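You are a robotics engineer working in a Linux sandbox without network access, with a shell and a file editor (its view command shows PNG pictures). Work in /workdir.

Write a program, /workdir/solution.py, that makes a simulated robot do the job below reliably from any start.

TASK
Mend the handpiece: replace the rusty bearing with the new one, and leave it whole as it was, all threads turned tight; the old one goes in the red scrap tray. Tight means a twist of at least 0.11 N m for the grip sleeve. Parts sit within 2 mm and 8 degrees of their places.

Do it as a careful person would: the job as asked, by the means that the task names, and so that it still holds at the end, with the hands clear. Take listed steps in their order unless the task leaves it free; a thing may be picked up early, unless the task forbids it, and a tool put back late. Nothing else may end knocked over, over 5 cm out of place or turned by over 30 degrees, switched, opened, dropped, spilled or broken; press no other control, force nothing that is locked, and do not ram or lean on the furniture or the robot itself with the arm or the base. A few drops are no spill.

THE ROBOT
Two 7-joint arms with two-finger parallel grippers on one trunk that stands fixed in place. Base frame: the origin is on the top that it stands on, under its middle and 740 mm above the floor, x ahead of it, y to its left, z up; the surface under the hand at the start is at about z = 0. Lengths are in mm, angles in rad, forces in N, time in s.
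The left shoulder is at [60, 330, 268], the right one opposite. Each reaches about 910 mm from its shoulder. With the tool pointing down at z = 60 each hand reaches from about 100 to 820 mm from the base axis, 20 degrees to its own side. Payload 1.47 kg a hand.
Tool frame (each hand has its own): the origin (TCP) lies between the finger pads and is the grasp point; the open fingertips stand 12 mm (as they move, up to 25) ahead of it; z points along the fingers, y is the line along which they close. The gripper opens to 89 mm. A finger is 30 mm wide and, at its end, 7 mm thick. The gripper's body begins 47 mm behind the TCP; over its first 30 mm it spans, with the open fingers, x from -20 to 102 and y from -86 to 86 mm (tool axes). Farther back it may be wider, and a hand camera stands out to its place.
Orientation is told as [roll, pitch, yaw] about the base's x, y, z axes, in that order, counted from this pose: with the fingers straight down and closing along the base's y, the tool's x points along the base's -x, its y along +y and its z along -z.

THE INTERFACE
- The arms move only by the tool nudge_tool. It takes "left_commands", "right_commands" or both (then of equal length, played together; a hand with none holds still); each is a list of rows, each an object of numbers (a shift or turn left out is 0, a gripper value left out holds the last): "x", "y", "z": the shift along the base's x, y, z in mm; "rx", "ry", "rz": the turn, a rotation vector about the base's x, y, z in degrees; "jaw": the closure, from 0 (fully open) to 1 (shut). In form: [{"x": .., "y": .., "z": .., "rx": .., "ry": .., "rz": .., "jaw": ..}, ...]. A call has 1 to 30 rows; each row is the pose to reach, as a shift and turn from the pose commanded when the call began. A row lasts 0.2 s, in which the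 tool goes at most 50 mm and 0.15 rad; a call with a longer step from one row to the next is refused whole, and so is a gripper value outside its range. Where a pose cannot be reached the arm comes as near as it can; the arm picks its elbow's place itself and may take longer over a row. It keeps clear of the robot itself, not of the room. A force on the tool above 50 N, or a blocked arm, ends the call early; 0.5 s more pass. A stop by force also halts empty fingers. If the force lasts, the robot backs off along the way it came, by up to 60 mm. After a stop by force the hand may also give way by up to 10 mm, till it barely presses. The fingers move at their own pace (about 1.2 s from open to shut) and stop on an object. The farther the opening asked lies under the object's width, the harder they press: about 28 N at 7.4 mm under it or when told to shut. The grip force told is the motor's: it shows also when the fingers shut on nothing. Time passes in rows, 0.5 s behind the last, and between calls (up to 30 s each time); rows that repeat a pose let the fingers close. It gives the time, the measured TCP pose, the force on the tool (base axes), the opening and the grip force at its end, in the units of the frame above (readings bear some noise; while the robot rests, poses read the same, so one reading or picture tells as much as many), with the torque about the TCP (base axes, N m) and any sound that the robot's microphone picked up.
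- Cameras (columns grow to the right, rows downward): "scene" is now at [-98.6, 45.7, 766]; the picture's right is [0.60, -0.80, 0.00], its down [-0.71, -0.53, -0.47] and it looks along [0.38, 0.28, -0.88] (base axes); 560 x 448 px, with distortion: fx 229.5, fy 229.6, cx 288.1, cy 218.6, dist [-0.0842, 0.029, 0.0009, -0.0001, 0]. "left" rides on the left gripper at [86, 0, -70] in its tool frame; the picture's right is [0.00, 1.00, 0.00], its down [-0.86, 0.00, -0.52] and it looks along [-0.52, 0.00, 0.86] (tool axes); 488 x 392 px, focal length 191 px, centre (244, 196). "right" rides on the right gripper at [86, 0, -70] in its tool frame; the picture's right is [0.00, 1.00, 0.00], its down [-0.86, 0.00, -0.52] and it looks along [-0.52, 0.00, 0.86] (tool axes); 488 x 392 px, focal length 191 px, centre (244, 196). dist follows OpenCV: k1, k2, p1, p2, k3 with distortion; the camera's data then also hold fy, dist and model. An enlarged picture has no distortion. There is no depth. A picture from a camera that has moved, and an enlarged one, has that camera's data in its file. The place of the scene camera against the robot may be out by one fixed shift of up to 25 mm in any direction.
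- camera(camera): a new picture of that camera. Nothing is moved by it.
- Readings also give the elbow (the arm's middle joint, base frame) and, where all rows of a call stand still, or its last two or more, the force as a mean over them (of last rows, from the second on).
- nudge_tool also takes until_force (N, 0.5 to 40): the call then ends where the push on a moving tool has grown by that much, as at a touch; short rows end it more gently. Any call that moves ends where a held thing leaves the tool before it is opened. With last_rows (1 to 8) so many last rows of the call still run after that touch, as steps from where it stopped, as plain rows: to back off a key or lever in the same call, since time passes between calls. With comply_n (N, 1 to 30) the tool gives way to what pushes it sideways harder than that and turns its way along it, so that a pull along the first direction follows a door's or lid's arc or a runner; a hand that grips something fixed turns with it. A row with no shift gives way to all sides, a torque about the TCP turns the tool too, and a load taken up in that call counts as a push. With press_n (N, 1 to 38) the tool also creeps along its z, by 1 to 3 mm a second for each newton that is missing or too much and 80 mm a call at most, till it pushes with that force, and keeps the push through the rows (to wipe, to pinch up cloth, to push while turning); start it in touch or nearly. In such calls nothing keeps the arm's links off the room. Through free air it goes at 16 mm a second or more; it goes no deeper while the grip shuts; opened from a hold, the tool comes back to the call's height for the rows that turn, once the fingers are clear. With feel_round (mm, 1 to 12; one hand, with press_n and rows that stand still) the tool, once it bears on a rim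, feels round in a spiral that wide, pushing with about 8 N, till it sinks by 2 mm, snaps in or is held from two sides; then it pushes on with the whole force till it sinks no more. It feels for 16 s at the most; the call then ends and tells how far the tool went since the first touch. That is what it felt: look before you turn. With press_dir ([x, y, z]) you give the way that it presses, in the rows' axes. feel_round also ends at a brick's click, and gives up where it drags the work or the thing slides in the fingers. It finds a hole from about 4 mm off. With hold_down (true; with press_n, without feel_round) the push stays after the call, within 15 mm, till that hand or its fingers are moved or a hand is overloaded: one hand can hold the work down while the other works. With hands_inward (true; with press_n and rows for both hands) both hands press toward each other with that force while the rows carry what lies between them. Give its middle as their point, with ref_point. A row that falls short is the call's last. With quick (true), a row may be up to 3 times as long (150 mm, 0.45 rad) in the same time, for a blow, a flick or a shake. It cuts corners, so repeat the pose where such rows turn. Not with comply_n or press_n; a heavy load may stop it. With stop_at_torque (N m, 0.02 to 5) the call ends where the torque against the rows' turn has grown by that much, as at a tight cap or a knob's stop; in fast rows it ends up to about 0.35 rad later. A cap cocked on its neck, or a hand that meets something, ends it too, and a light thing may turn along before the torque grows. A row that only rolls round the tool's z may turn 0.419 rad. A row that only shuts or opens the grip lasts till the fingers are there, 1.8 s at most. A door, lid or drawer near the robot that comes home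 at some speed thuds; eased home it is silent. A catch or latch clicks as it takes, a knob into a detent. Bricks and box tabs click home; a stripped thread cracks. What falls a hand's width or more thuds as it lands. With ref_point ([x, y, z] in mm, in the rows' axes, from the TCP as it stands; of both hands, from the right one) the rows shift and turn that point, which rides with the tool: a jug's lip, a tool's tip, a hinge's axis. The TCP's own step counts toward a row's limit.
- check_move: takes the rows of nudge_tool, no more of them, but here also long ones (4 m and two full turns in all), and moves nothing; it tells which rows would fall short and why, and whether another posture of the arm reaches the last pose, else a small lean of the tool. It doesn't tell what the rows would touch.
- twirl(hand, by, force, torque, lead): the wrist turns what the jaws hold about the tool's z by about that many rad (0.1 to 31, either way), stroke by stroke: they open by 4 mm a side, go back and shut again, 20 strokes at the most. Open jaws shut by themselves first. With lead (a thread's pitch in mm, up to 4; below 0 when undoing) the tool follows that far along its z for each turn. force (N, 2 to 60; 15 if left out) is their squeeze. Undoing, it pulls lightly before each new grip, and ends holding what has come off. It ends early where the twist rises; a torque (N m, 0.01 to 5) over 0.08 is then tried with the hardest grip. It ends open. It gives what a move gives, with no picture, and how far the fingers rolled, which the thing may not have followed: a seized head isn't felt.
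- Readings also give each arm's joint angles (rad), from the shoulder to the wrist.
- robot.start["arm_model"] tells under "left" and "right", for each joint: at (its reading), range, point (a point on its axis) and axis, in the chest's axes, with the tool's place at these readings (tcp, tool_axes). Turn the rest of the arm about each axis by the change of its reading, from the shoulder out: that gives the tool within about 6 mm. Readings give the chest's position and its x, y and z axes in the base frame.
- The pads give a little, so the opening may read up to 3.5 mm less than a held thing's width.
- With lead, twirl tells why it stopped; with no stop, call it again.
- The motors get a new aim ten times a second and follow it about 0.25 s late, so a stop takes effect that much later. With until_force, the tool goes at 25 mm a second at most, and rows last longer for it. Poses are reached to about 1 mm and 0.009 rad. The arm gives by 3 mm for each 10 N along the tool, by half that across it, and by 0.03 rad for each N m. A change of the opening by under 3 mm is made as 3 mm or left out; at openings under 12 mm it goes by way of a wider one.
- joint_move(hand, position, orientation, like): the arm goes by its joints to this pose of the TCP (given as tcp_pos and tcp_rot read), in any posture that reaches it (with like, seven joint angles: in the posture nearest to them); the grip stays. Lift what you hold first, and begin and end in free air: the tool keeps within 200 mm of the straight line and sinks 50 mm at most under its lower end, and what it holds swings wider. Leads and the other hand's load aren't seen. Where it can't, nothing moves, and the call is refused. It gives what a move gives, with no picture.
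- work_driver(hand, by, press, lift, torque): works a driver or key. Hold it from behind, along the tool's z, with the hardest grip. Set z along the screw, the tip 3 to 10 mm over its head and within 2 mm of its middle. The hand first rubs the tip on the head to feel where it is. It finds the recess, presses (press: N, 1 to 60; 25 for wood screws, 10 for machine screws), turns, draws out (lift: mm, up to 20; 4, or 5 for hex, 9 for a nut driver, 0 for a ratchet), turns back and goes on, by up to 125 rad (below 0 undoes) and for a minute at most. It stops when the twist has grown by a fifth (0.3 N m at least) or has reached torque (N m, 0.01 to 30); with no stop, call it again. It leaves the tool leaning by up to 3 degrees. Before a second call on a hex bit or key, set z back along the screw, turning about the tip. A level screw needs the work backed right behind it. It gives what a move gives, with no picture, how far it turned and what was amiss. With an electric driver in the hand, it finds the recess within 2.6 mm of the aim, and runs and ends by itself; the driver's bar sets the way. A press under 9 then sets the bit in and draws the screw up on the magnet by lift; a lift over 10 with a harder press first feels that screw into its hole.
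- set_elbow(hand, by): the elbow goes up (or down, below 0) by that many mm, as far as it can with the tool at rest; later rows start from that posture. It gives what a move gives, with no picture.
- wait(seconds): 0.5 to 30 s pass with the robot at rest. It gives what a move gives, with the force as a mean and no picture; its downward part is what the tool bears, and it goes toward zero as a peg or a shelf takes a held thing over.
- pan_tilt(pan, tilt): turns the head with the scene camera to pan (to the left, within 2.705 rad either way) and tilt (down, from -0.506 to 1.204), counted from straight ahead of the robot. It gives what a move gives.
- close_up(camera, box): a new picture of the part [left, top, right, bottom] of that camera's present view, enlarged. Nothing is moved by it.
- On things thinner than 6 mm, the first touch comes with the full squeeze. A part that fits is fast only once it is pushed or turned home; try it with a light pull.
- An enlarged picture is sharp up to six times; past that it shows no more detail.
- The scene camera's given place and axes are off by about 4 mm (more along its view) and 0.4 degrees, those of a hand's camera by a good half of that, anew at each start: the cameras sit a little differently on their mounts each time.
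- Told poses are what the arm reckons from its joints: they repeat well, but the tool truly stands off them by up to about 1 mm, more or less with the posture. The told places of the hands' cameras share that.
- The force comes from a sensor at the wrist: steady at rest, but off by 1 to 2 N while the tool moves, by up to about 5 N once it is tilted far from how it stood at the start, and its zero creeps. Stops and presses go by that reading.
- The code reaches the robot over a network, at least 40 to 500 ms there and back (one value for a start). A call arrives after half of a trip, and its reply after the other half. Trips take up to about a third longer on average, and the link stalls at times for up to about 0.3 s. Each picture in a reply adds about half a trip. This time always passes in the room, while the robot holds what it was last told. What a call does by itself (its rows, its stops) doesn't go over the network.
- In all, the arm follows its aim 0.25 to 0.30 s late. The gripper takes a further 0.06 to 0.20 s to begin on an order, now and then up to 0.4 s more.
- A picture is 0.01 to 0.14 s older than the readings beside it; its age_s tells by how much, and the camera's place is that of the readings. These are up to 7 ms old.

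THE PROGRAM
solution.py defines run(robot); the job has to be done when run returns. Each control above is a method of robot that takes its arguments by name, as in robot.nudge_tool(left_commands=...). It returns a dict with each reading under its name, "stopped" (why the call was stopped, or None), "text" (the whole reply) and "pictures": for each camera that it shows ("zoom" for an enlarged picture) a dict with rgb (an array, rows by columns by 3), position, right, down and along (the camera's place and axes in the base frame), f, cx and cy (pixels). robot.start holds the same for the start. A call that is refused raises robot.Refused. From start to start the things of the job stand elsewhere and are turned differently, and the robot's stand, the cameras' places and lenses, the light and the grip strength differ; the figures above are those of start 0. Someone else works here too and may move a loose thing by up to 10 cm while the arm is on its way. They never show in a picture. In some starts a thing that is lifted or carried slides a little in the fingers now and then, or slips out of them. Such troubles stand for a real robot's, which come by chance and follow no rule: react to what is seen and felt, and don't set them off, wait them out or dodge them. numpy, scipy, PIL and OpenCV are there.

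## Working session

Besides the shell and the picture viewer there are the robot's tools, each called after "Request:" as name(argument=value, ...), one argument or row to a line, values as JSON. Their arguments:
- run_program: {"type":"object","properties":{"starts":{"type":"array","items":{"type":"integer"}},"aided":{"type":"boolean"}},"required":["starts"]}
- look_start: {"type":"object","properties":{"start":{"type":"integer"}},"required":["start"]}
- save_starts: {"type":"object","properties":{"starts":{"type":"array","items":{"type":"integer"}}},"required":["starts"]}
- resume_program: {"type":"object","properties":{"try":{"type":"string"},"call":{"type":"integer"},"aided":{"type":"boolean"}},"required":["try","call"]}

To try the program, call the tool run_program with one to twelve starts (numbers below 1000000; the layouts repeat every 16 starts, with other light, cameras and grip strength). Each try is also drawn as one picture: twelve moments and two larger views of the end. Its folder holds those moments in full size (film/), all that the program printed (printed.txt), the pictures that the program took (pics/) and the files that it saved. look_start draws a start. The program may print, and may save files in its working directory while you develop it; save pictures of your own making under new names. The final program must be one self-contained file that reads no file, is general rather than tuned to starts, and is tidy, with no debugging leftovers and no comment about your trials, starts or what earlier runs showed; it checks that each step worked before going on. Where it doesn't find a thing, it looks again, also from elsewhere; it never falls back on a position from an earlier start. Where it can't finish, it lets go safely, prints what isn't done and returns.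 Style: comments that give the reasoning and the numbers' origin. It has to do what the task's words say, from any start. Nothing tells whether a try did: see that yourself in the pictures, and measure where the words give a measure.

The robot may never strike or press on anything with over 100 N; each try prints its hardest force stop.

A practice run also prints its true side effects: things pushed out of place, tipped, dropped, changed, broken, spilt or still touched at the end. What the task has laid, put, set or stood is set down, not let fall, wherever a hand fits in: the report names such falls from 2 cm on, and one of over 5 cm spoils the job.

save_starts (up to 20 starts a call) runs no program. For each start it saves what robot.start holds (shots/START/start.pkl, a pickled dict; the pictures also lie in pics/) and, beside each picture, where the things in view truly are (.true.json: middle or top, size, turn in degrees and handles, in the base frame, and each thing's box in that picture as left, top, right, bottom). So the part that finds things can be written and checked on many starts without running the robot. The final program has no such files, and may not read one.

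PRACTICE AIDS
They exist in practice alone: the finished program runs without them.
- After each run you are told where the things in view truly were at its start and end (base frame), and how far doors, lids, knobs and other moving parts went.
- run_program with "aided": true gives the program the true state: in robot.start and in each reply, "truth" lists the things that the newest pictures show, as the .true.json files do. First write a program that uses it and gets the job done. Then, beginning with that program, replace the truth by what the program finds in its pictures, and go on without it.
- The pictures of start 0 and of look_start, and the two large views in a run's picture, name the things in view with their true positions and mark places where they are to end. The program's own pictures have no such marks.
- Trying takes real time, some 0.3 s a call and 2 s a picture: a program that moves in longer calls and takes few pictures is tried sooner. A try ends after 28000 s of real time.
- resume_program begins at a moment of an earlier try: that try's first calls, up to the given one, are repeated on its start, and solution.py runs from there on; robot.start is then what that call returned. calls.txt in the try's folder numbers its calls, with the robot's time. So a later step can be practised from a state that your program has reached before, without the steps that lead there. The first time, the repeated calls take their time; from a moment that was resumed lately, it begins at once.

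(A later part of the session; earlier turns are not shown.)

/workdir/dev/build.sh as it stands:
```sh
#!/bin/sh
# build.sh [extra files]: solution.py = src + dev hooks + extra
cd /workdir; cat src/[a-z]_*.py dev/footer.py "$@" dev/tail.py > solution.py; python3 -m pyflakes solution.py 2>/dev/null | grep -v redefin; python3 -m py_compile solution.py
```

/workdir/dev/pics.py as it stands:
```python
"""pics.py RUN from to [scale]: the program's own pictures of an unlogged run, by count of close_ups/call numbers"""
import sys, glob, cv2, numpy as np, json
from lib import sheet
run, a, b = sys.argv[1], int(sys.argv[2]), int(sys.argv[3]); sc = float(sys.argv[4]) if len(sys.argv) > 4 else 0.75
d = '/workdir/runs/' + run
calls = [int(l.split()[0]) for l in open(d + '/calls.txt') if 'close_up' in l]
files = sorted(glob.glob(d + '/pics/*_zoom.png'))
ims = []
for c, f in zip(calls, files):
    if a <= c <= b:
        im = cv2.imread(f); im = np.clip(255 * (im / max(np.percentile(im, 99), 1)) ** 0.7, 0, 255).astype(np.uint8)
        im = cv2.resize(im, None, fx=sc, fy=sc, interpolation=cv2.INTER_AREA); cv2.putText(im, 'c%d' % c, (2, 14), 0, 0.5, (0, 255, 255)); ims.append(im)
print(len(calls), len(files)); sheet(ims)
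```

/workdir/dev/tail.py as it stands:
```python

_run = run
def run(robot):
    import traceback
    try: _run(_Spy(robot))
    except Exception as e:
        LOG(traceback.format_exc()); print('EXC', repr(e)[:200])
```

View /workdir/pics/ends.png

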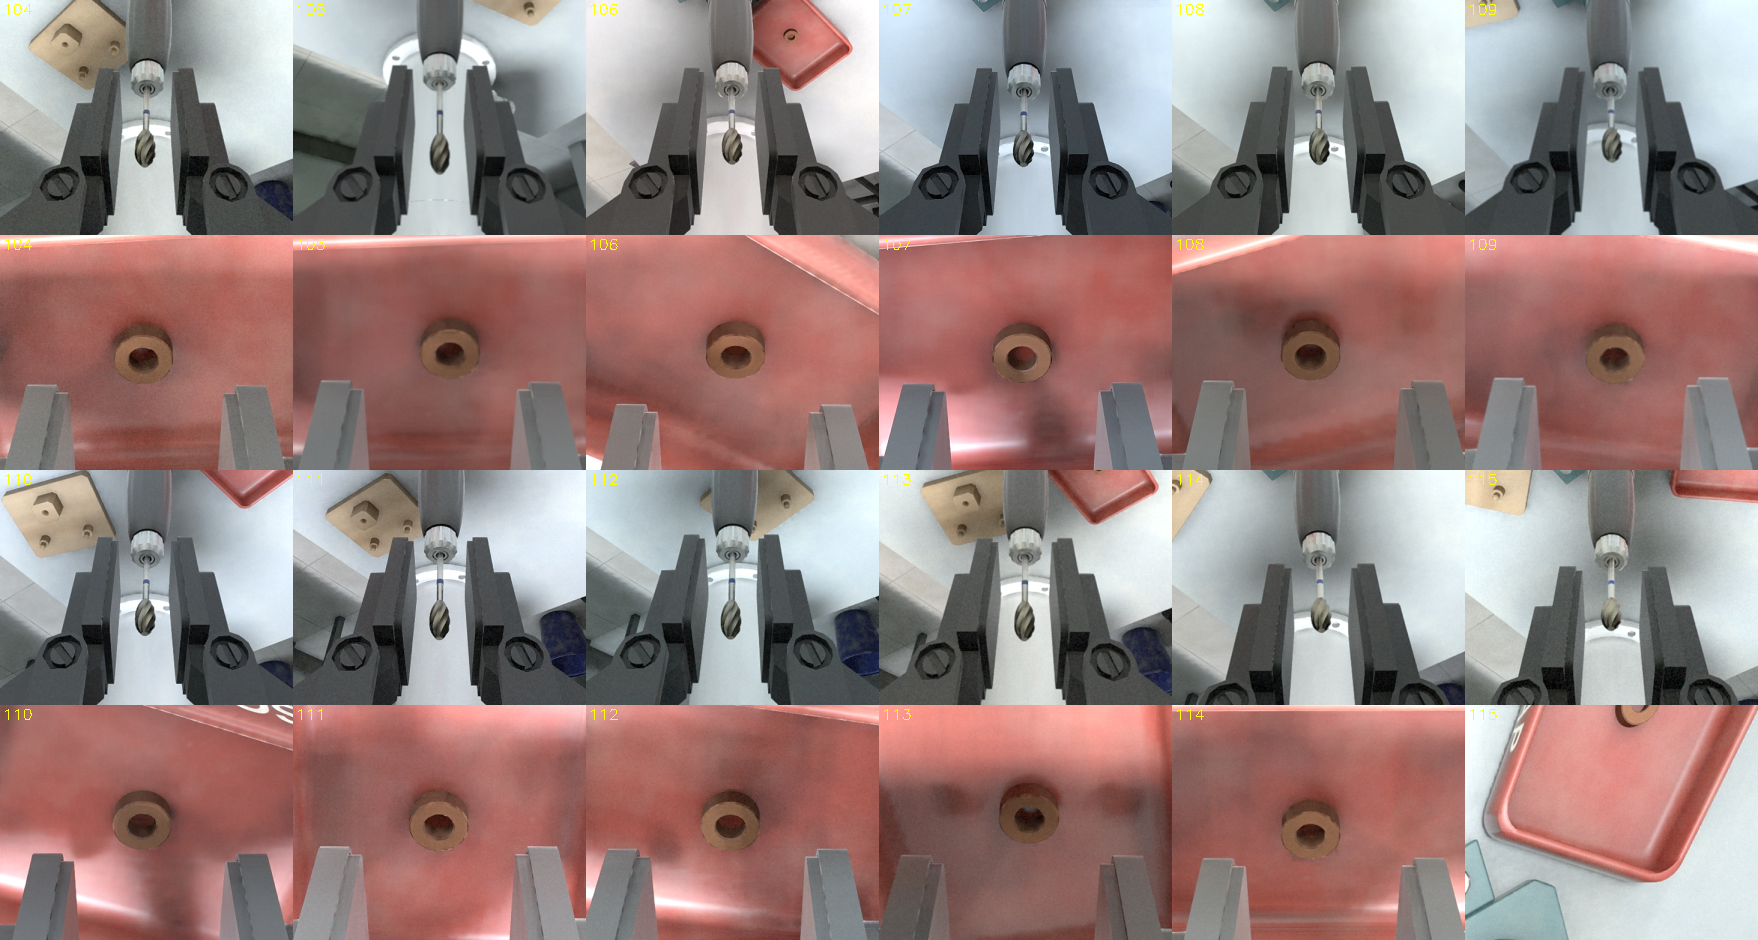

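View /workdir/pics/m114.png

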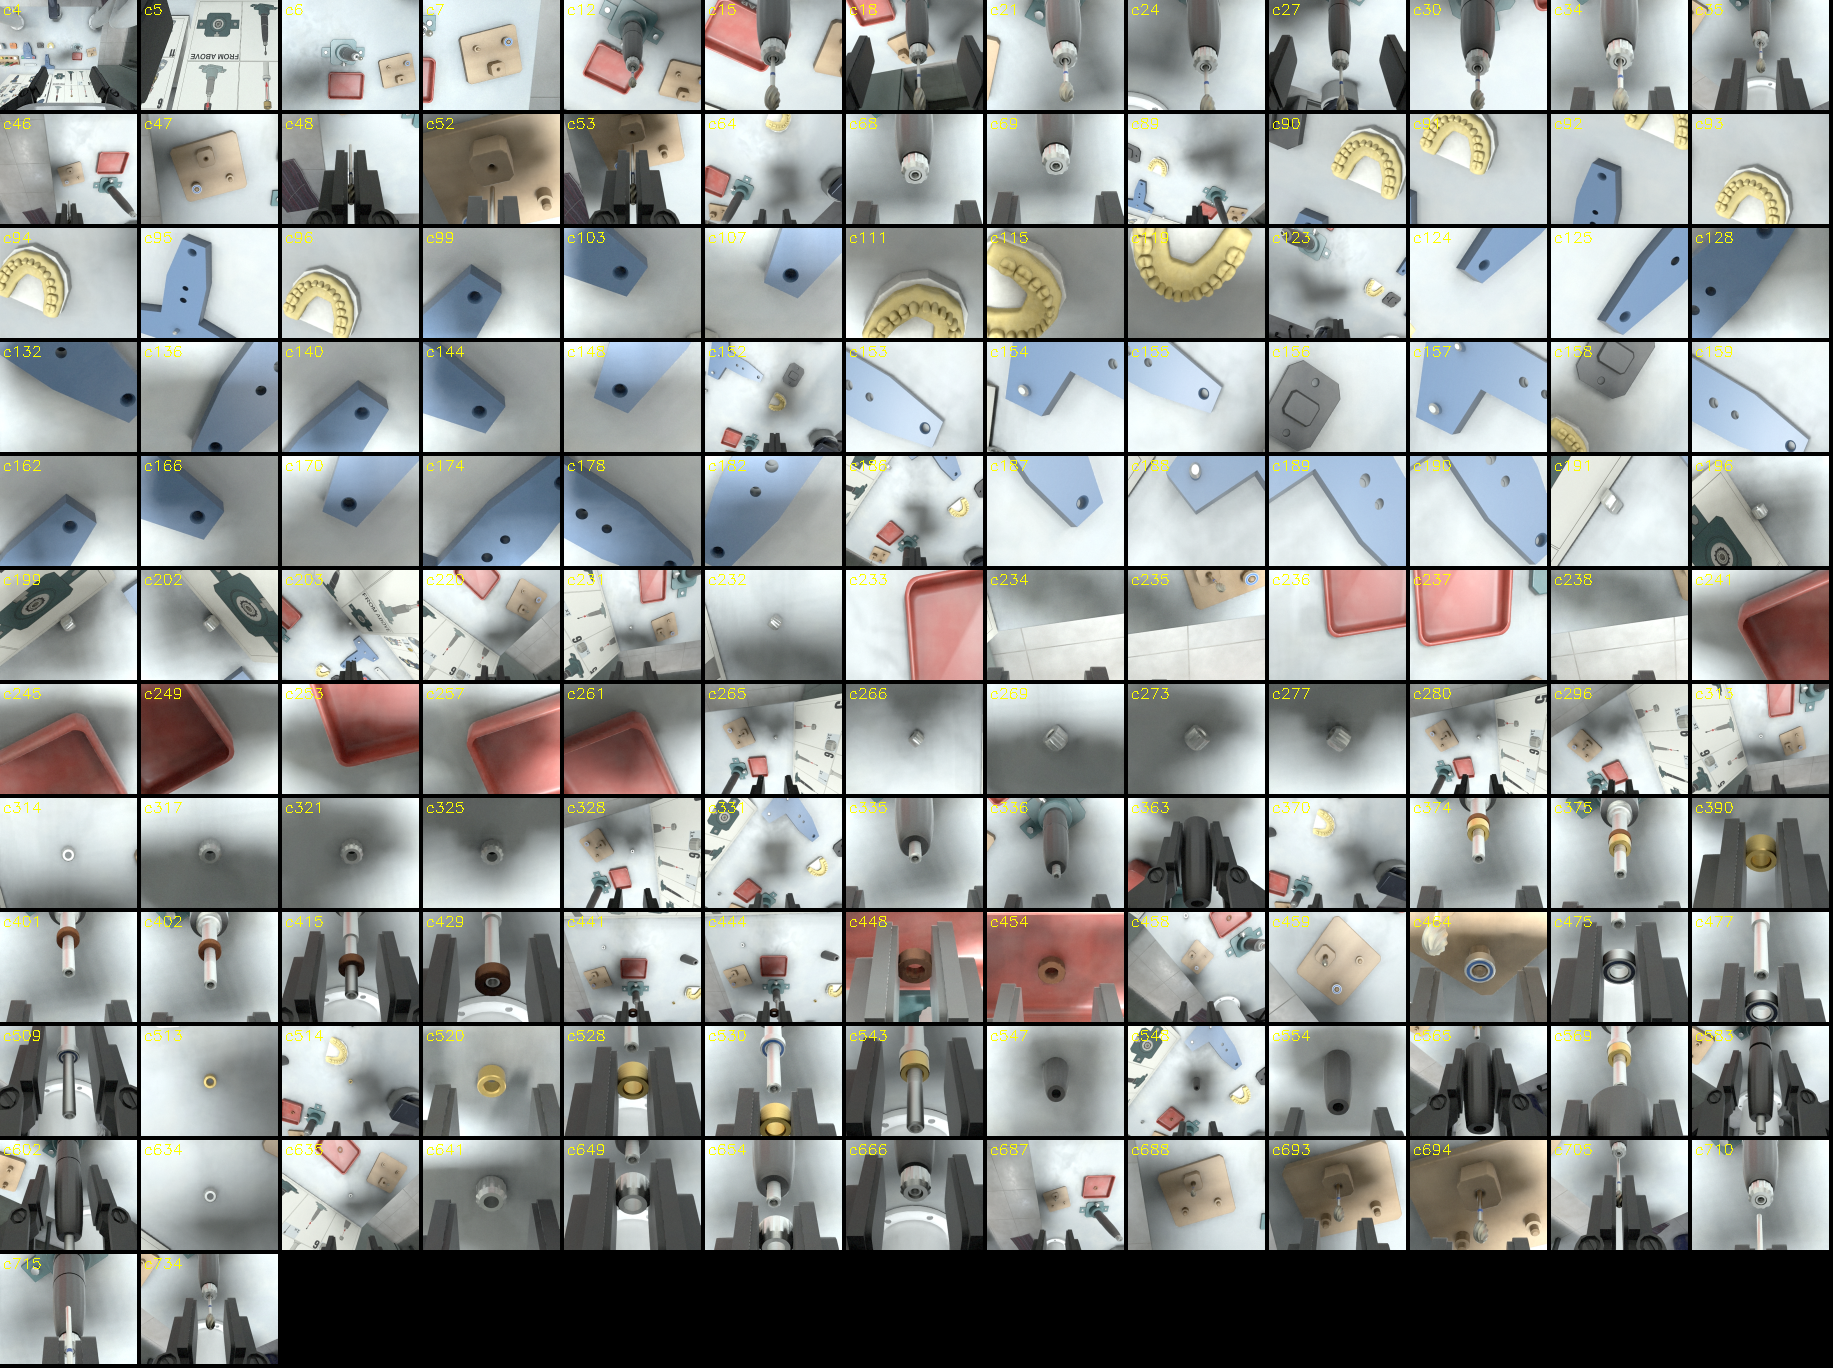

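View /workdir/pics/m115.png

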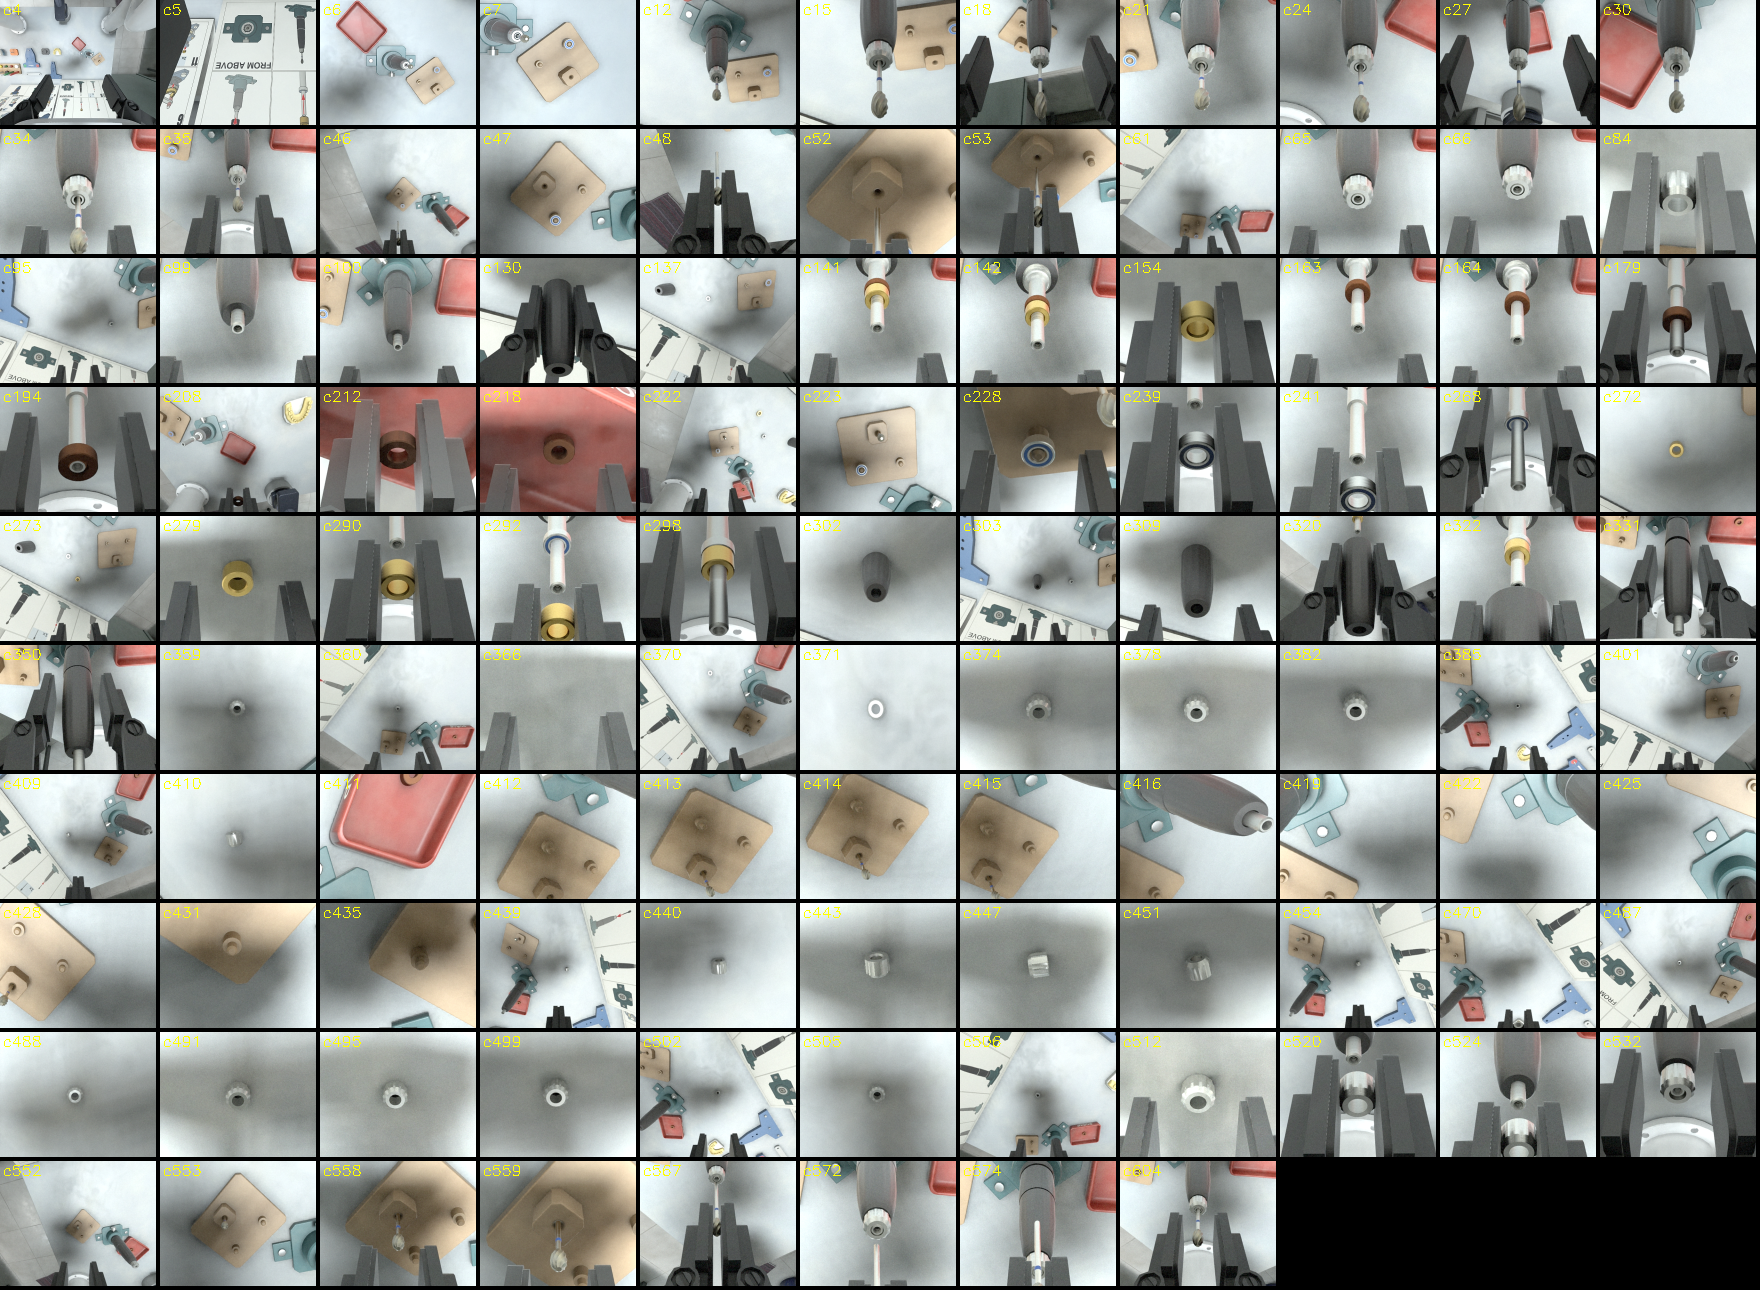

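```bash
cd /workdir && for s in $(seq 104 115); do echo -n "$s:$(grep -c close_up runs/063_start$s/calls.txt) "; done; echo; cmp solution.py dev/final_063.py && echo same
```

```text
104:77 105:72 106:69 107:72 108:70 109:69 110:71 111:71 112:71 113:73 114:145 115:107 
same
```

Request:
run_program(
  starts=[116,117,118,119,120,121,122,123,124,125,126,127],
  aided=false,
)

```text
start 116: the program ran to its end; ended at 914 s after 449 calls; force stops 0; side effects: none; picture: runs/064_start116/film.png
truly, at the start (base frame, mm): trimming bur middle [215.0, 422.0, 169.0], turned -90.0 degrees; grip sleeve middle [215.0, 422.0, 118.0], turned -90.0 degrees; dust cap middle [215.0, 422.0, 156.0], turned -90.0 degrees; scrap top [106.0, 592.0, 4.0], turned 3.0 degrees; red scrap tray middle [106.0, 592.0, 10.0], turned 3.0 degrees
truly, at the end (base frame, mm): trimming bur middle [215.0, 422.0, 169.0], turned -82.0 degrees; grip sleeve middle [215.0, 422.0, 118.0], turned -90.0 degrees; dust cap middle [215.0, 422.0, 156.0], turned -88.0 degrees; scrap top [106.0, 592.0, 4.0], turned 3.0 degrees; parts board middle [311.0, 463.0, 13.0], turned -104.0 degrees; red scrap tray middle [106.0, 592.0, 10.0], turned 3.0 degrees; handpiece leaflet middle [534.0, 422.0, 133.0], turned -90.0 degrees; flask clamp middle [245.0, -685.0, 103.0], turned -90.0 degrees
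Done: the new bearing is in, the handpiece is whole and tight, the old bearing is in the tray.

start 117: the program ran to its end; ended at 953 s after 455 calls; force stops 0; side effects: none; picture: runs/064_start117/film.png
truly, at the start (base frame, mm): new bearing middle [320.0, 312.0, 21.0], turned -75.0 degrees; trimming bur middle [265.0, 172.0, 169.0], turned -90.0 degrees; grip sleeve middle [265.0, 172.0, 118.0], turned -90.0 degrees; dust cap middle [265.0, 172.0, 156.0], turned -90.0 degrees; scrap top [339.0, 105.0, 4.0], turned -142.0 degrees; red scrap tray middle [339.0, 105.0, 10.0], turned -142.0 degrees; parts board middle [341.0, 295.0, 13.0], turned -75.0 degrees; yellow lower cast middle [249.0, -57.0, 17.0], turned -90.0 degrees; upper articulator frame middle [403.0, -100.0, 10.0], turned -90.0 degrees; black mounting plate middle [250.0, -152.0, 7.0], turned -90.0 degrees; handpiece leaflet middle [618.0, 167.0, 133.0], turned -91.0 degrees
truly, at the end (base frame, mm): new bearing middle [265.0, 172.0, 127.0], turned -74.0 degrees; trimming bur middle [265.0, 172.0, 169.0], turned -117.0 degrees; grip sleeve middle [265.0, 172.0, 118.0], turned -82.0 degrees; dust cap middle [265.0, 172.0, 156.0], turned 88.0 degrees; scrap top [339.0, 105.0, 4.0], turned -142.0 degrees; red scrap tray middle [339.0, 105.0, 10.0], turned -142.0 degrees; parts board middle [342.0, 295.0, 13.0], turned -75.0 degrees; yellow lower cast middle [249.0, -57.0, 17.0], turned -90.0 degrees
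Done: the new bearing is in, the handpiece is whole and tight, the old bearing is in the tray.

start 118: the program ran to its end; ended at 921 s after 457 calls; force stops 0; side effects: none; picture: runs/064_start118/film.png
truly, at the start (base frame, mm): new bearing middle [311.0, 246.0, 21.0], turned -69.0 degrees; grip sleeve middle [265.0, 172.0, 118.0], turned -90.0 degrees; dust cap middle [265.0, 172.0, 156.0], turned -90.0 degrees; scrap top [214.0, 94.0, 4.0], turned 42.0 degrees
truly, at the end (base frame, mm): new bearing middle [265.0, 172.0, 127.0], turned -143.0 degrees; trimming bur middle [265.0, 172.0, 169.0], turned -96.0 degrees; grip sleeve middle [265.0, 172.0, 118.0], turned -79.0 degrees; dust cap middle [265.0, 172.0, 156.0], turned -53.0 degrees; scrap top [214.0, 94.0, 4.0], turned 42.0 degrees; parts board middle [334.0, 232.0, 13.0], turned -68.0 degrees; red scrap tray middle [214.0, 94.0, 10.0], turned 42.0 degrees
Done: the new bearing is in, the handpiece is whole and tight, the old bearing is in the tray.

start 119: the program ran to its end; ended at 865 s after 441 calls; force stops 0; side effects: none; picture: runs/064_start119/film.png
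truly, at the start (base frame, mm): trimming bur middle [265.0, 172.0, 169.0], turned -90.0 degrees; grip sleeve middle [265.0, 172.0, 118.0], turned -90.0 degrees; dust cap middle [265.0, 172.0, 156.0], turned -90.0 degrees; scrap top [233.0, 79.0, 4.0], turned -176.0 degrees; red scrap tray middle [233.0, 79.0, 10.0], turned -176.0 degrees; yellow lower cast middle [249.0, -57.0, 17.0], turned -90.0 degrees; parts board middle [405.0, 163.0, 13.0], turned -128.0 degrees; upper articulator frame middle [403.0, -100.0, 10.0], turned -90.0 degrees; handpiece leaflet middle [597.0, 174.0, 133.0], turned -90.0 degrees; black mounting plate middle [250.0, -152.0, 7.0], turned -90.0 degrees
truly, at the end (base frame, mm): trimming bur middle [265.0, 172.0, 169.0], turned 75.0 degrees; grip sleeve middle [265.0, 172.0, 118.0], turned 143.0 degrees; dust cap middle [265.0, 172.0, 156.0], turned -44.0 degrees; scrap top [233.0, 79.0, 4.0], turned -176.0 degrees; red scrap tray middle [233.0, 79.0, 10.0], turned -176.0 degrees; parts board middle [404.0, 162.0, 13.0], turned -128.0 degrees
Done: the new bearing is in, the handpiece is whole and tight, the old bearing is in the tray.

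start 120: the program ran to its end; ended at 1168 s after 611 calls; force stops 0; side effects: none; picture: runs/064_start120/film.png
truly, at the start (base frame, mm): new bearing middle [211.0, 295.0, 21.0], turned -84.0 degrees; trimming bur middle [265.0, 172.0, 169.0], turned -90.0 degrees; grip sleeve middle [265.0, 172.0, 118.0], turned -90.0 degrees; dust cap middle [265.0, 172.0, 156.0], turned -90.0 degrees; scrap top [302.0, 82.0, 4.0], turned -132.0 degrees; handpiece leaflet middle [584.0, 172.0, 133.0], turned -90.0 degrees; red scrap tray middle [302.0, 82.0, 10.0], turned -132.0 degrees; upper articulator frame middle [403.0, -100.0, 10.0], turned -90.0 degrees; yellow lower cast middle [249.0, -57.0, 17.0], turned -90.0 degrees
truly, at the end (base frame, mm): new bearing middle [265.0, 172.0, 127.0], turned -144.0 degrees; trimming bur middle [265.0, 172.0, 169.0], turned -64.0 degrees; grip sleeve middle [265.0, 172.0, 118.0], turned -85.0 degrees; dust cap middle [265.0, 172.0, 156.0], turned -77.0 degrees; scrap top [302.0, 82.0, 4.0], turned -132.0 degrees; red scrap tray middle [302.0, 82.0, 10.0], turned -132.0 degrees; parts board middle [229.0, 275.0, 13.0], turned -84.0 degrees; handpiece leaflet middle [584.0, 172.0, 133.0], turned -90.0 degrees
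Done: the new bearing is in, the handpiece is whole and tight, the old bearing is in the tray.

start 121: the program ran to its end; ended at 1088 s after 594 calls; force stops 0; side effects: none; picture: runs/064_start121/film.png
truly, at the start (base frame, mm): trimming bur middle [165.0, 172.0, 169.0], turned -90.0 degrees; grip sleeve middle [165.0, 172.0, 118.0], turned -90.0 degrees; dust cap middle [165.0, 172.0, 156.0], turned -90.0 degrees; scrap top [223.0, 96.0, 4.0], turned -143.0 degrees; handpiece leaflet middle [507.0, 167.0, 133.0], turned -90.0 degrees; red scrap tray middle [223.0, 96.0, 10.0], turned -143.0 degrees
truly, at the end (base frame, mm): new bearing middle [253.0, 87.0, 10.0], turned 6.0 degrees; brass collar middle [321.0, 168.0, 4.0], turned 160.0 degrees; trimming bur middle [90.0, 181.0, 36.0], turned -134.0 degrees; grip sleeve middle [298.0, 297.0, 32.0], turned -79.0 degrees; dust cap middle [274.0, 209.0, 5.0], turned 128.0 degrees; rusty bearing middle [227.0, 91.0, 7.0], turned -124.0 degrees; scrap top [225.0, 92.0, 4.0], turned -143.0 degrees; red scrap tray middle [225.0, 92.0, 10.0], turned -143.0 degrees; handpiece leaflet middle [507.0, 167.0, 133.0], turned -90.0 degrees; yellow lower cast middle [149.0, -57.0, 17.0], turned -90.0 degrees; parts board middle [70.0, 180.0, 13.0], turned -84.0 degrees; plaster mould middle [155.0, -651.0, 14.0], turned -90.0 degrees; guide pin middle [314.0, -554.0, 61.0], turned -90.0 degrees; upper articulator frame middle [303.0, -100.0, 10.0], turned -90.0 degrees; gold flask bottom middle [155.0, -773.0, 17.0], turned -90.0 degrees
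Stopped: the fingers do not come down beside the new bearing. Not done: fit the new bearing; fit the collar; fit the grip sleeve; fit the dust cap; fit the bur.

start 122: the program ran to its end; ended at 913 s after 454 calls; force stops 0; side effects: none; picture: runs/064_start122/film.png
truly, at the start (base frame, mm): new bearing middle [319.0, 378.0, 21.0], turned -88.0 degrees; trimming bur middle [265.0, 222.0, 169.0], turned -90.0 degrees; grip sleeve middle [265.0, 222.0, 118.0], turned -90.0 degrees; dust cap middle [265.0, 222.0, 156.0], turned -90.0 degrees; scrap top [180.0, 204.0, 4.0], turned -161.0 degrees; upper articulator frame middle [403.0, -50.0, 10.0], turned -90.0 degrees; yellow lower cast middle [249.0, -7.0, 17.0], turned -90.0 degrees; handpiece leaflet middle [584.0, 222.0, 133.0], turned -90.0 degrees; black mounting plate middle [250.0, -102.0, 7.0], turned -90.0 degrees; parts board middle [336.0, 357.0, 13.0], turned -88.0 degrees
truly, at the end (base frame, mm): trimming bur middle [265.0, 222.0, 169.0], turned -93.0 degrees; grip sleeve middle [265.0, 222.0, 118.0], turned -72.0 degrees; dust cap middle [265.0, 222.0, 156.0], turned -95.0 degrees; rusty bearing middle [184.0, 195.0, 7.0], turned 173.0 degrees; scrap top [180.0, 204.0, 4.0], turned -161.0 degrees; red scrap tray middle [180.0, 204.0, 10.0], turned -161.0 degrees; parts board middle [337.0, 357.0, 13.0], turned -88.0 degrees; handpiece leaflet middle [584.0, 222.0, 133.0], turned -90.0 degrees
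Done: the new bearing is in, the handpiece is whole and tight, the old bearing is in the tray.

start 123: the program ran to its end; ended at 1054 s after 466 calls; force stops 0; side effects: none; picture: runs/064_start123/film.png
truly, at the start (base frame, mm): trimming bur middle [265.0, 172.0, 169.0], turned -90.0 degrees; grip sleeve middle [265.0, 172.0, 118.0], turned -90.0 degrees; dust cap middle [265.0, 172.0, 156.0], turned -90.0 degrees; scrap top [228.0, 82.0, 4.0], turned 140.0 degrees; red scrap tray middle [228.0, 82.0, 10.0], turned 140.0 degrees; yellow lower cast middle [249.0, -57.0, 17.0], turned -90.0 degrees; parts board middle [347.0, 210.0, 13.0], turned -64.0 degrees; handpiece leaflet middle [584.0, 172.0, 133.0], turned -90.0 degrees; upper articulator frame middle [403.0, -100.0, 10.0], turned -90.0 degrees; black mounting plate middle [250.0, -152.0, 7.0], turned -90.0 degrees
truly, at the end (base frame, mm): trimming bur middle [265.0, 172.0, 169.0], turned -96.0 degrees; grip sleeve middle [265.0, 172.0, 118.0], turned -19.0 degrees; dust cap middle [265.0, 172.0, 156.0], turned -86.0 degrees; scrap top [228.0, 82.0, 4.0], turned 140.0 degrees; parts board middle [347.0, 209.0, 13.0], turned -64.0 degrees; red scrap tray middle [228.0, 82.0, 10.0], turned 140.0 degrees; handpiece leaflet middle [584.0, 172.0, 133.0], turned -90.0 degrees; yellow lower cast middle [249.0, -57.0, 17.0], turned -90.0 degrees
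Done: the new bearing is in, the handpiece is whole and tight, the old bearing is in the tray.

start 124: the program ran to its end; ended at 935 s after 503 calls; force stops 0; side effects: none; picture: runs/064_start124/film.png
truly, at the start (base frame, mm): new bearing middle [356.0, 242.0, 21.0], turned -85.0 degrees; trimming bur middle [265.0, 172.0, 169.0], turned -90.0 degrees; grip sleeve middle [265.0, 172.0, 118.0], turned -90.0 degrees; dust cap middle [265.0, 172.0, 156.0], turned -90.0 degrees; scrap top [265.0, 59.0, 4.0], turned -90.0 degrees; red scrap tray middle [265.0, 59.0, 10.0], turned -90.0 degrees; yellow lower cast middle [249.0, -57.0, 17.0], turned -90.0 degrees; handpiece leaflet middle [584.0, 172.0, 133.0], turned -90.0 degrees
truly, at the end (base frame, mm): new bearing middle [265.0, 172.0, 127.0], turned -73.0 degrees; trimming bur middle [265.0, 172.0, 169.0], turned -105.0 degrees; grip sleeve middle [265.0, 172.0, 118.0], turned -4.0 degrees; dust cap middle [265.0, 172.0, 156.0], turned 38.0 degrees; scrap top [265.0, 59.0, 4.0], turned -90.0 degrees; red scrap tray middle [265.0, 59.0, 10.0], turned -90.0 degrees; parts board middle [373.0, 221.0, 13.0], turned -85.0 degrees; handpiece leaflet middle [584.0, 172.0, 133.0], turned -90.0 degrees; yellow lower cast middle [249.0, -57.0, 17.0], turned -90.0 degrees
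Done: the new bearing is in, the handpiece is whole and tight, the old bearing is in the tray.

start 125: the program ran to its end; ended at 895 s after 450 calls; force stops 0; side effects: none; picture: runs/064_start125/film.png
truly, at the start (base frame, mm): new bearing middle [300.0, 362.0, 21.0], turned -105.0 degrees; trimming bur middle [265.0, 222.0, 169.0], turned -90.0 degrees; grip sleeve middle [265.0, 222.0, 118.0], turned -90.0 degrees; dust cap middle [265.0, 222.0, 156.0], turned -90.0 degrees; scrap top [351.0, 201.0, 4.0], turned -133.0 degrees; yellow lower cast middle [249.0, -7.0, 17.0], turned -90.0 degrees; upper articulator frame middle [403.0, -50.0, 10.0], turned -90.0 degrees; red scrap tray middle [351.0, 201.0, 10.0], turned -133.0 degrees; parts board middle [310.0, 336.0, 13.0], turned -105.0 degrees; black mounting plate middle [250.0, -102.0, 7.0], turned -90.0 degrees; handpiece leaflet middle [584.0, 222.0, 133.0], turned -90.0 degrees
truly, at the end (base frame, mm): trimming bur middle [265.0, 222.0, 169.0], turned -93.0 degrees; grip sleeve middle [265.0, 222.0, 118.0], turned -88.0 degrees; dust cap middle [265.0, 222.0, 156.0], turned -98.0 degrees; scrap top [351.0, 201.0, 4.0], turned -133.0 degrees; red scrap tray middle [351.0, 201.0, 10.0], turned -133.0 degrees; parts board middle [310.0, 336.0, 13.0], turned -105.0 degrees; handpiece leaflet middle [584.0, 222.0, 133.0], turned -90.0 degrees
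Done: the new bearing is in, the handpiece is whole and tight, the old bearing is in the tray.

start 126: the program ran to its end; ended at 1010 s after 448 calls; force stops 0; side effects: none; picture: runs/064_start126/film.png
truly, at the start (base frame, mm): new bearing middle [234.0, 321.0, 21.0], turned -109.0 degrees; trimming bur middle [265.0, 172.0, 169.0], turned -90.0 degrees; grip sleeve middle [265.0, 172.0, 118.0], turned -90.0 degrees; dust cap middle [265.0, 172.0, 156.0], turned -90.0 degrees; scrap top [199.0, 114.0, 4.0], turned -81.0 degrees; handpiece leaflet middle [584.0, 172.0, 133.0], turned -90.0 degrees; upper articulator frame middle [403.0, -100.0, 10.0], turned -90.0 degrees; yellow lower cast middle [249.0, -57.0, 17.0], turned -90.0 degrees
truly, at the end (base frame, mm): new bearing middle [265.0, 172.0, 127.0], turned -146.0 degrees; trimming bur middle [265.0, 172.0, 169.0], turned -108.0 degrees; grip sleeve middle [265.0, 172.0, 118.0], turned -104.0 degrees; dust cap middle [265.0, 172.0, 156.0], turned 17.0 degrees; scrap top [199.0, 114.0, 4.0], turned -81.0 degrees; red scrap tray middle [199.0, 114.0, 10.0], turned -81.0 degrees; parts board middle [242.0, 295.0, 13.0], turned -109.0 degrees; handpiece leaflet middle [584.0, 172.0, 133.0], turned -90.0 degrees
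Done: the new bearing is in, the handpiece is whole and tight, the old bearing is in the tray.

start 127: the program ran to its end; ended at 1071 s after 488 calls; force stops 0; side effects: none; picture: runs/064_start127/film.png
truly, at the start (base frame, mm): new bearing middle [191.0, 319.0, 21.0], turned -93.0 degrees; trimming bur middle [265.0, 172.0, 169.0], turned -90.0 degrees; grip sleeve middle [265.0, 172.0, 118.0], turned -90.0 degrees; dust cap middle [265.0, 172.0, 156.0], turned -90.0 degrees; scrap top [351.0, 194.0, 4.0], turned -9.0 degrees; yellow lower cast middle [249.0, -57.0, 17.0], turned -90.0 degrees
truly, at the end (base frame, mm): new bearing middle [265.0, 172.0, 127.0], turned -173.0 degrees; trimming bur middle [265.0, 172.0, 169.0], turned -106.0 degrees; grip sleeve middle [265.0, 172.0, 118.0], turned -80.0 degrees; dust cap middle [265.0, 172.0, 156.0], turned -87.0 degrees; scrap top [351.0, 194.0, 4.0], turned -9.0 degrees; red scrap tray middle [351.0, 194.0, 10.0], turned -9.0 degrees; parts board middle [206.0, 296.0, 13.0], turned -93.0 degrees; handpiece leaflet middle [584.0, 172.0, 133.0], turned -90.0 degrees
Done: the new bearing is in, the handpiece is whole and tight, the old bearing is in the tray.
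```

```bash
cd /workdir; grep close_up runs/064_start121/calls.txt | awk '{printf "%s ", $1}'; echo; ./py dev/pics.py 064_start121 215 9999 0.3; for s in $(seq 116 127); do echo -n "$s:$(grep -c close_up runs/064_start$s/calls.txt) "; done
```

```text
4 5 6 11 14 17 20 23 26 29 33 34 45 46 47 51 52 62 66 67 81 120 137 148 152 153 173 183 187 188 203 213 214 230 240 251 255 264 268 269 274 285 290 307 312 313 317 318 319 320 323 327 331 334 358 359 362 366 370 374 375 376 377 378 381 385 389 392 417 418 421 425 429 433 434 435 436 437 440 444 448 451 475 476 479 483 487 491 492 493 494 495 496 497 500 504 508 511 536 537 540 544 548 552 553 554 555 556 557 558 561 565 569 572 
114 114
116:70 117:70 118:70 119:70 120:101 121:114 122:69 123:70 124:72 125:69 126:71 127:78 
```

View /workdir/pics/m.png

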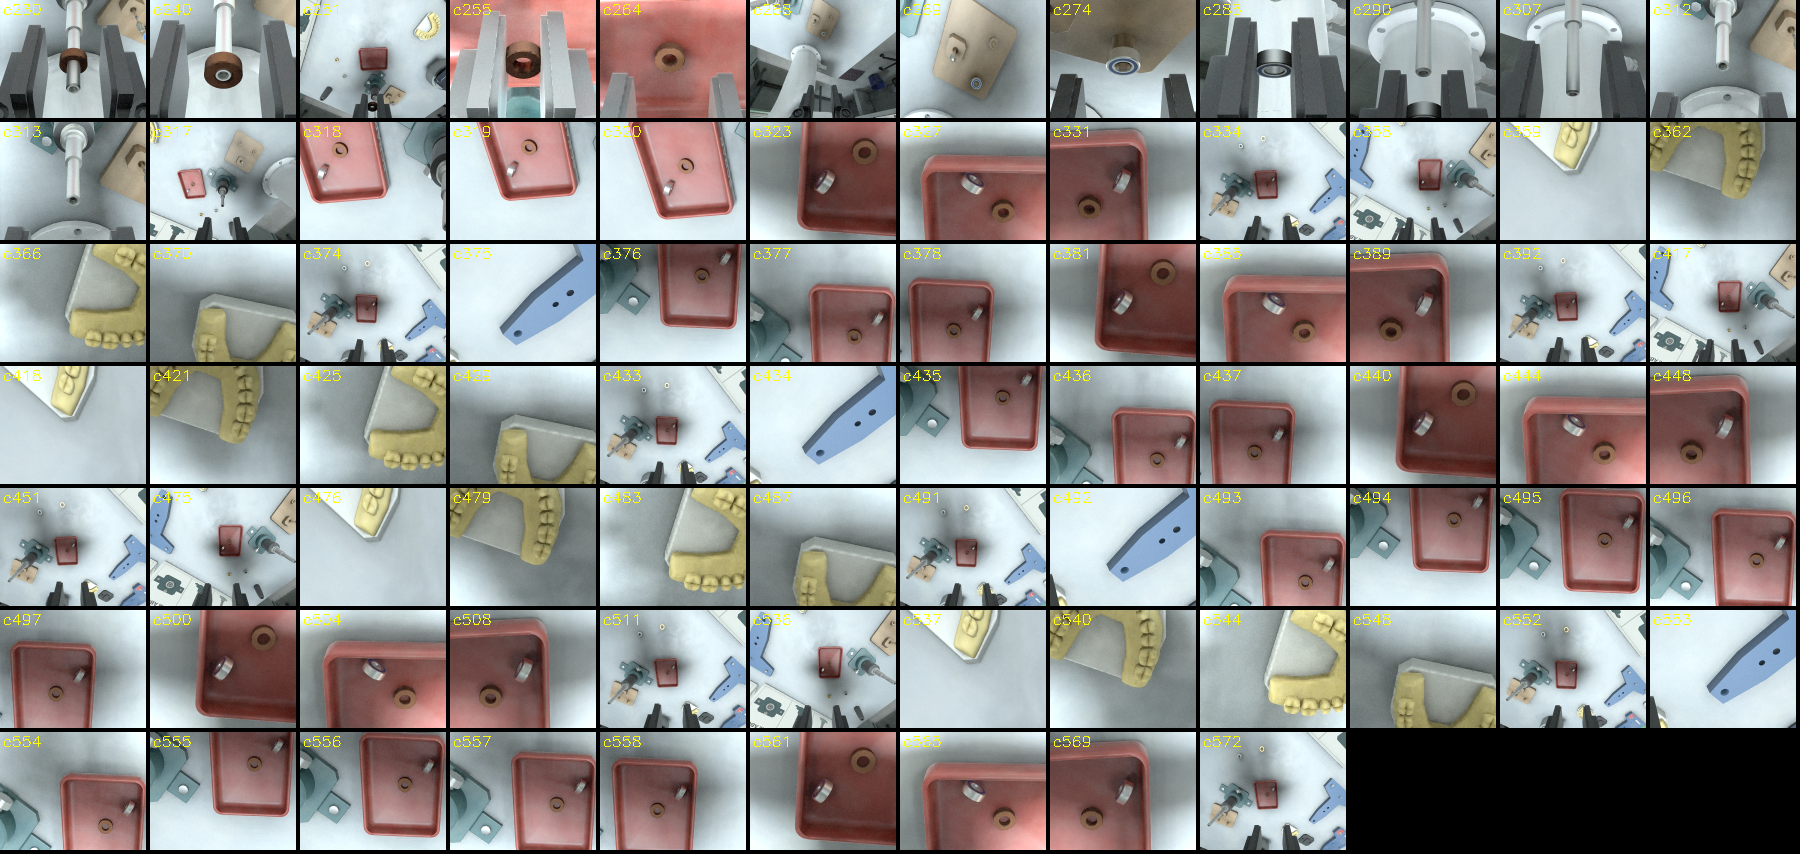

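```bash
cd /workdir && sed -n 284,308p runs/064_start121/calls.txt | tr '\n' ';'; cat > solution.py <<'EOF'
def run(robot):
    s = robot.start
    print([(k, s.get(k)) for k in ('stopped', 'left_tcp_pos', 'left_tcp_rot', 'left_force', 'left_opening', 'heard')])
    r = robot.close_up(camera='left', box=[194, 170, 294, 250])
    print([t for t in r.get('truth', []) if 'new bearing' in t['name']])
EOF
```

```text
284 512.8 s nudge_tool;285 512.9 s close_up;286 514.5 s nudge_tool;287 515.5 s nudge_tool;288 516.6 s nudge_tool;289 517.6 s nudge_tool;290 517.7 s close_up;291 519.3 s nudge_tool;292 520.4 s nudge_tool;293 521.4 s nudge_tool;294 522.5 s nudge_tool;295 525.6 s nudge_tool;296 527.2 s nudge_tool;297 529.5 s nudge_tool;298 531.7 s nudge_tool;299 534.0 s nudge_tool;300 536.2 s nudge_tool;301 537.7 s nudge_tool;302 539.7 s nudge_tool;303 542.6 s nudge_tool;304 545.4 s nudge_tool;305 547.3 s nudge_tool;306 549.0 s nudge_tool;307 549.1 s close_up;308 550.5 s nudge_tool;
```

Request:
resume_program(
  try="064_start121",
  call=295,
  aided=true,
)

```text
start 121: the program ran to its end; ended at 526 s after 1 calls; force stops 0; side effects: hp bearing is still touched; picture: runs/065_start121/film.png
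truly, at the start (base frame, mm): trimming bur middle [165.0, 172.0, 169.0], turned -90.0 degrees; grip sleeve middle [165.0, 172.0, 118.0], turned -90.0 degrees; dust cap middle [165.0, 172.0, 156.0], turned -90.0 degrees; scrap top [223.0, 96.0, 4.0], turned -143.0 degrees; handpiece leaflet middle [507.0, 167.0, 133.0], turned -90.0 degrees; red scrap tray middle [223.0, 96.0, 10.0], turned -143.0 degrees
truly, at the end (base frame, mm): new bearing middle [165.0, 170.0, 164.0], turned -94.0 degrees; trimming bur middle [90.0, 181.0, 36.0], turned -134.0 degrees; grip sleeve middle [298.0, 297.0, 32.0], turned -79.0 degrees; dust cap middle [274.0, 209.0, 5.0], turned 128.0 degrees; scrap top [223.0, 96.0, 4.0], turned -143.0 degrees; red scrap tray middle [223.0, 96.0, 10.0], turned -143.0 degrees; parts board middle [70.0, 180.0, 13.0], turned -84.0 degrees; yellow lower cast middle [149.0, -57.0, 17.0], turned -90.0 degrees; handpiece leaflet middle [507.0, 167.0, 133.0], turned -90.0 degrees; upper articulator frame middle [303.0, -100.0, 10.0], turned -90.0 degrees; black mounting plate middle [150.0, -152.0, 7.0], turned -90.0 degrees; plaster mould middle [155.0, -651.0, 14.0], turned -90.0 degrees; guide pin middle [314.0, -554.0, 61.0], turned -90.0 degrees; gold flask bottom middle [155.0, -773.0, 17.0], turned -90.0 degrees
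[('stopped', "stopped in row 12 (left hand): the force on the tool changed by as much as was asked; the commanded pose now lies on the row's line, as far along as the tool got"), ('left_tcp_pos', [168.4, 164.7, 179.9]), ('left_tcp_rot', [0.0, -0.363, 2.15]), ('left_force', [-0.7, 0.5, 0.0]), ('left_opening', 12.2), ('heard', None)]
[{'name': 'new bearing', 'centre': [165.0, 170.0, 164.0], 'size': [13.0, 12.0, 5.0], 'yaw': -94.0, 'tilt': 1, 'foot_top_z': [161.0, 166.0]}]
```

Request:
resume_program(
  try="064_start121",
  call=305,
  aided=true,
)

```text
start 121: the program ran to its end; ended at 548 s after 1 calls; force stops 0; side effects: hp bearing is still touched; picture: runs/066_start121/film.png
truly, at the start (base frame, mm): trimming bur middle [165.0, 172.0, 169.0], turned -90.0 degrees; grip sleeve middle [165.0, 172.0, 118.0], turned -90.0 degrees; dust cap middle [165.0, 172.0, 156.0], turned -90.0 degrees; scrap top [223.0, 96.0, 4.0], turned -143.0 degrees; handpiece leaflet middle [507.0, 167.0, 133.0], turned -90.0 degrees; red scrap tray middle [223.0, 96.0, 10.0], turned -143.0 degrees
truly, at the end (base frame, mm): new bearing middle [170.0, 166.0, 160.0], turned -103.0 degrees; brass collar middle [321.0, 168.0, 4.0], turned 160.0 degrees; trimming bur middle [90.0, 181.0, 36.0], turned -134.0 degrees; grip sleeve middle [298.0, 297.0, 32.0], turned -79.0 degrees; dust cap middle [274.0, 209.0, 5.0], turned 128.0 degrees; scrap top [223.0, 96.0, 4.0], turned -143.0 degrees; red scrap tray middle [223.0, 96.0, 10.0], turned -143.0 degrees; parts board middle [70.0, 180.0, 13.0], turned -84.0 degrees; yellow lower cast middle [149.0, -57.0, 17.0], turned -90.0 degrees; handpiece leaflet middle [507.0, 167.0, 133.0], turned -90.0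 degrees; upper articulator frame middle [303.0, -100.0, 10.0], turned -90.0 degrees; black mounting plate middle [150.0, -152.0, 7.0], turned -90.0 degrees; plaster mould middle [155.0, -651.0, 14.0], turned -90.0 degrees; guide pin middle [314.0, -554.0, 61.0], turned -90.0 degrees; gold flask bottom middle [155.0, -773.0, 17.0], turned -90.0 degrees
[('stopped', None), ('left_tcp_pos', [172.3, 161.2, 172.8]), ('left_tcp_rot', [0.0, -0.353, 2.154]), ('left_force', [3.4, -1.5, 4.6]), ('left_opening', 12.2), ('heard', None)]
[{'name': 'new bearing', 'centre': [170.0, 166.0, 160.0], 'size': [13.0, 12.0, 5.0], 'yaw': -103.0, 'tilt': 44, 'foot_top_z': [152.0, 168.0]}]
```

```bash
cd /workdir && dev/build.sh; wc -l solution.py
```

```text
1844 solution.py
```

Request:
run_program(
  starts=[121],
  aided=true,
)

```text
start 121: the program ran to its end; ended at 902 s after 522 calls; force stops 0; side effects: none; picture: runs/067_start121/film.png
truly, at the start (base frame, mm): trimming bur middle [165.0, 172.0, 169.0], turned -90.0 degrees; grip sleeve middle [165.0, 172.0, 118.0], turned -90.0 degrees; dust cap middle [165.0, 172.0, 156.0], turned -90.0 degrees; scrap top [223.0, 96.0, 4.0], turned -143.0 degrees; handpiece leaflet middle [507.0, 167.0, 133.0], turned -90.0 degrees; red scrap tray middle [223.0, 96.0, 10.0], turned -143.0 degrees
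truly, at the end (base frame, mm): new bearing middle [196.0, 44.0, 6.0], turned -74.0 degrees; trimming bur middle [89.0, 183.0, 36.0], turned -137.0 degrees; grip sleeve middle [345.0, 161.0, 32.0], turned 162.0 degrees; dust cap middle [272.0, 214.0, 5.0], turned 165.0 degrees; rusty bearing middle [259.0, 87.0, 7.0], turned -106.0 degrees; scrap top [225.0, 93.0, 4.0], turned -142.0 degrees; red scrap tray middle [225.0, 93.0, 10.0], turned -142.0 degrees; yellow lower cast middle [149.0, -57.0, 17.0], turned -90.0 degrees; parts board middle [69.0, 181.0, 13.0], turned -84.0 degrees; upper articulator frame middle [303.0, -100.0, 10.0], turned -90.0 degrees; plaster mould middle [155.0, -651.0, 14.0], turned -90.0 degrees; guide pin middle [314.0, -554.0, 61.0], turned -90.0 degrees; gold flask bottom middle [155.0, -773.0, 17.0], turned -90.0 degrees; black mounting plate middle [150.0, -152.0, 7.0], turned -90.0 degrees
Stopped: the fingers do not come down beside the new bearing. Not done: fit the new bearing; fit the collar; fit the grip sleeve; fit the dust cap; fit the bur.
```

```bash
cd /workdir && cp dev/final_063.py solution.py; ls -d runs/06[5-9]*
```

```text
runs/065_start121
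runs/066_start121
runs/067_start121
```

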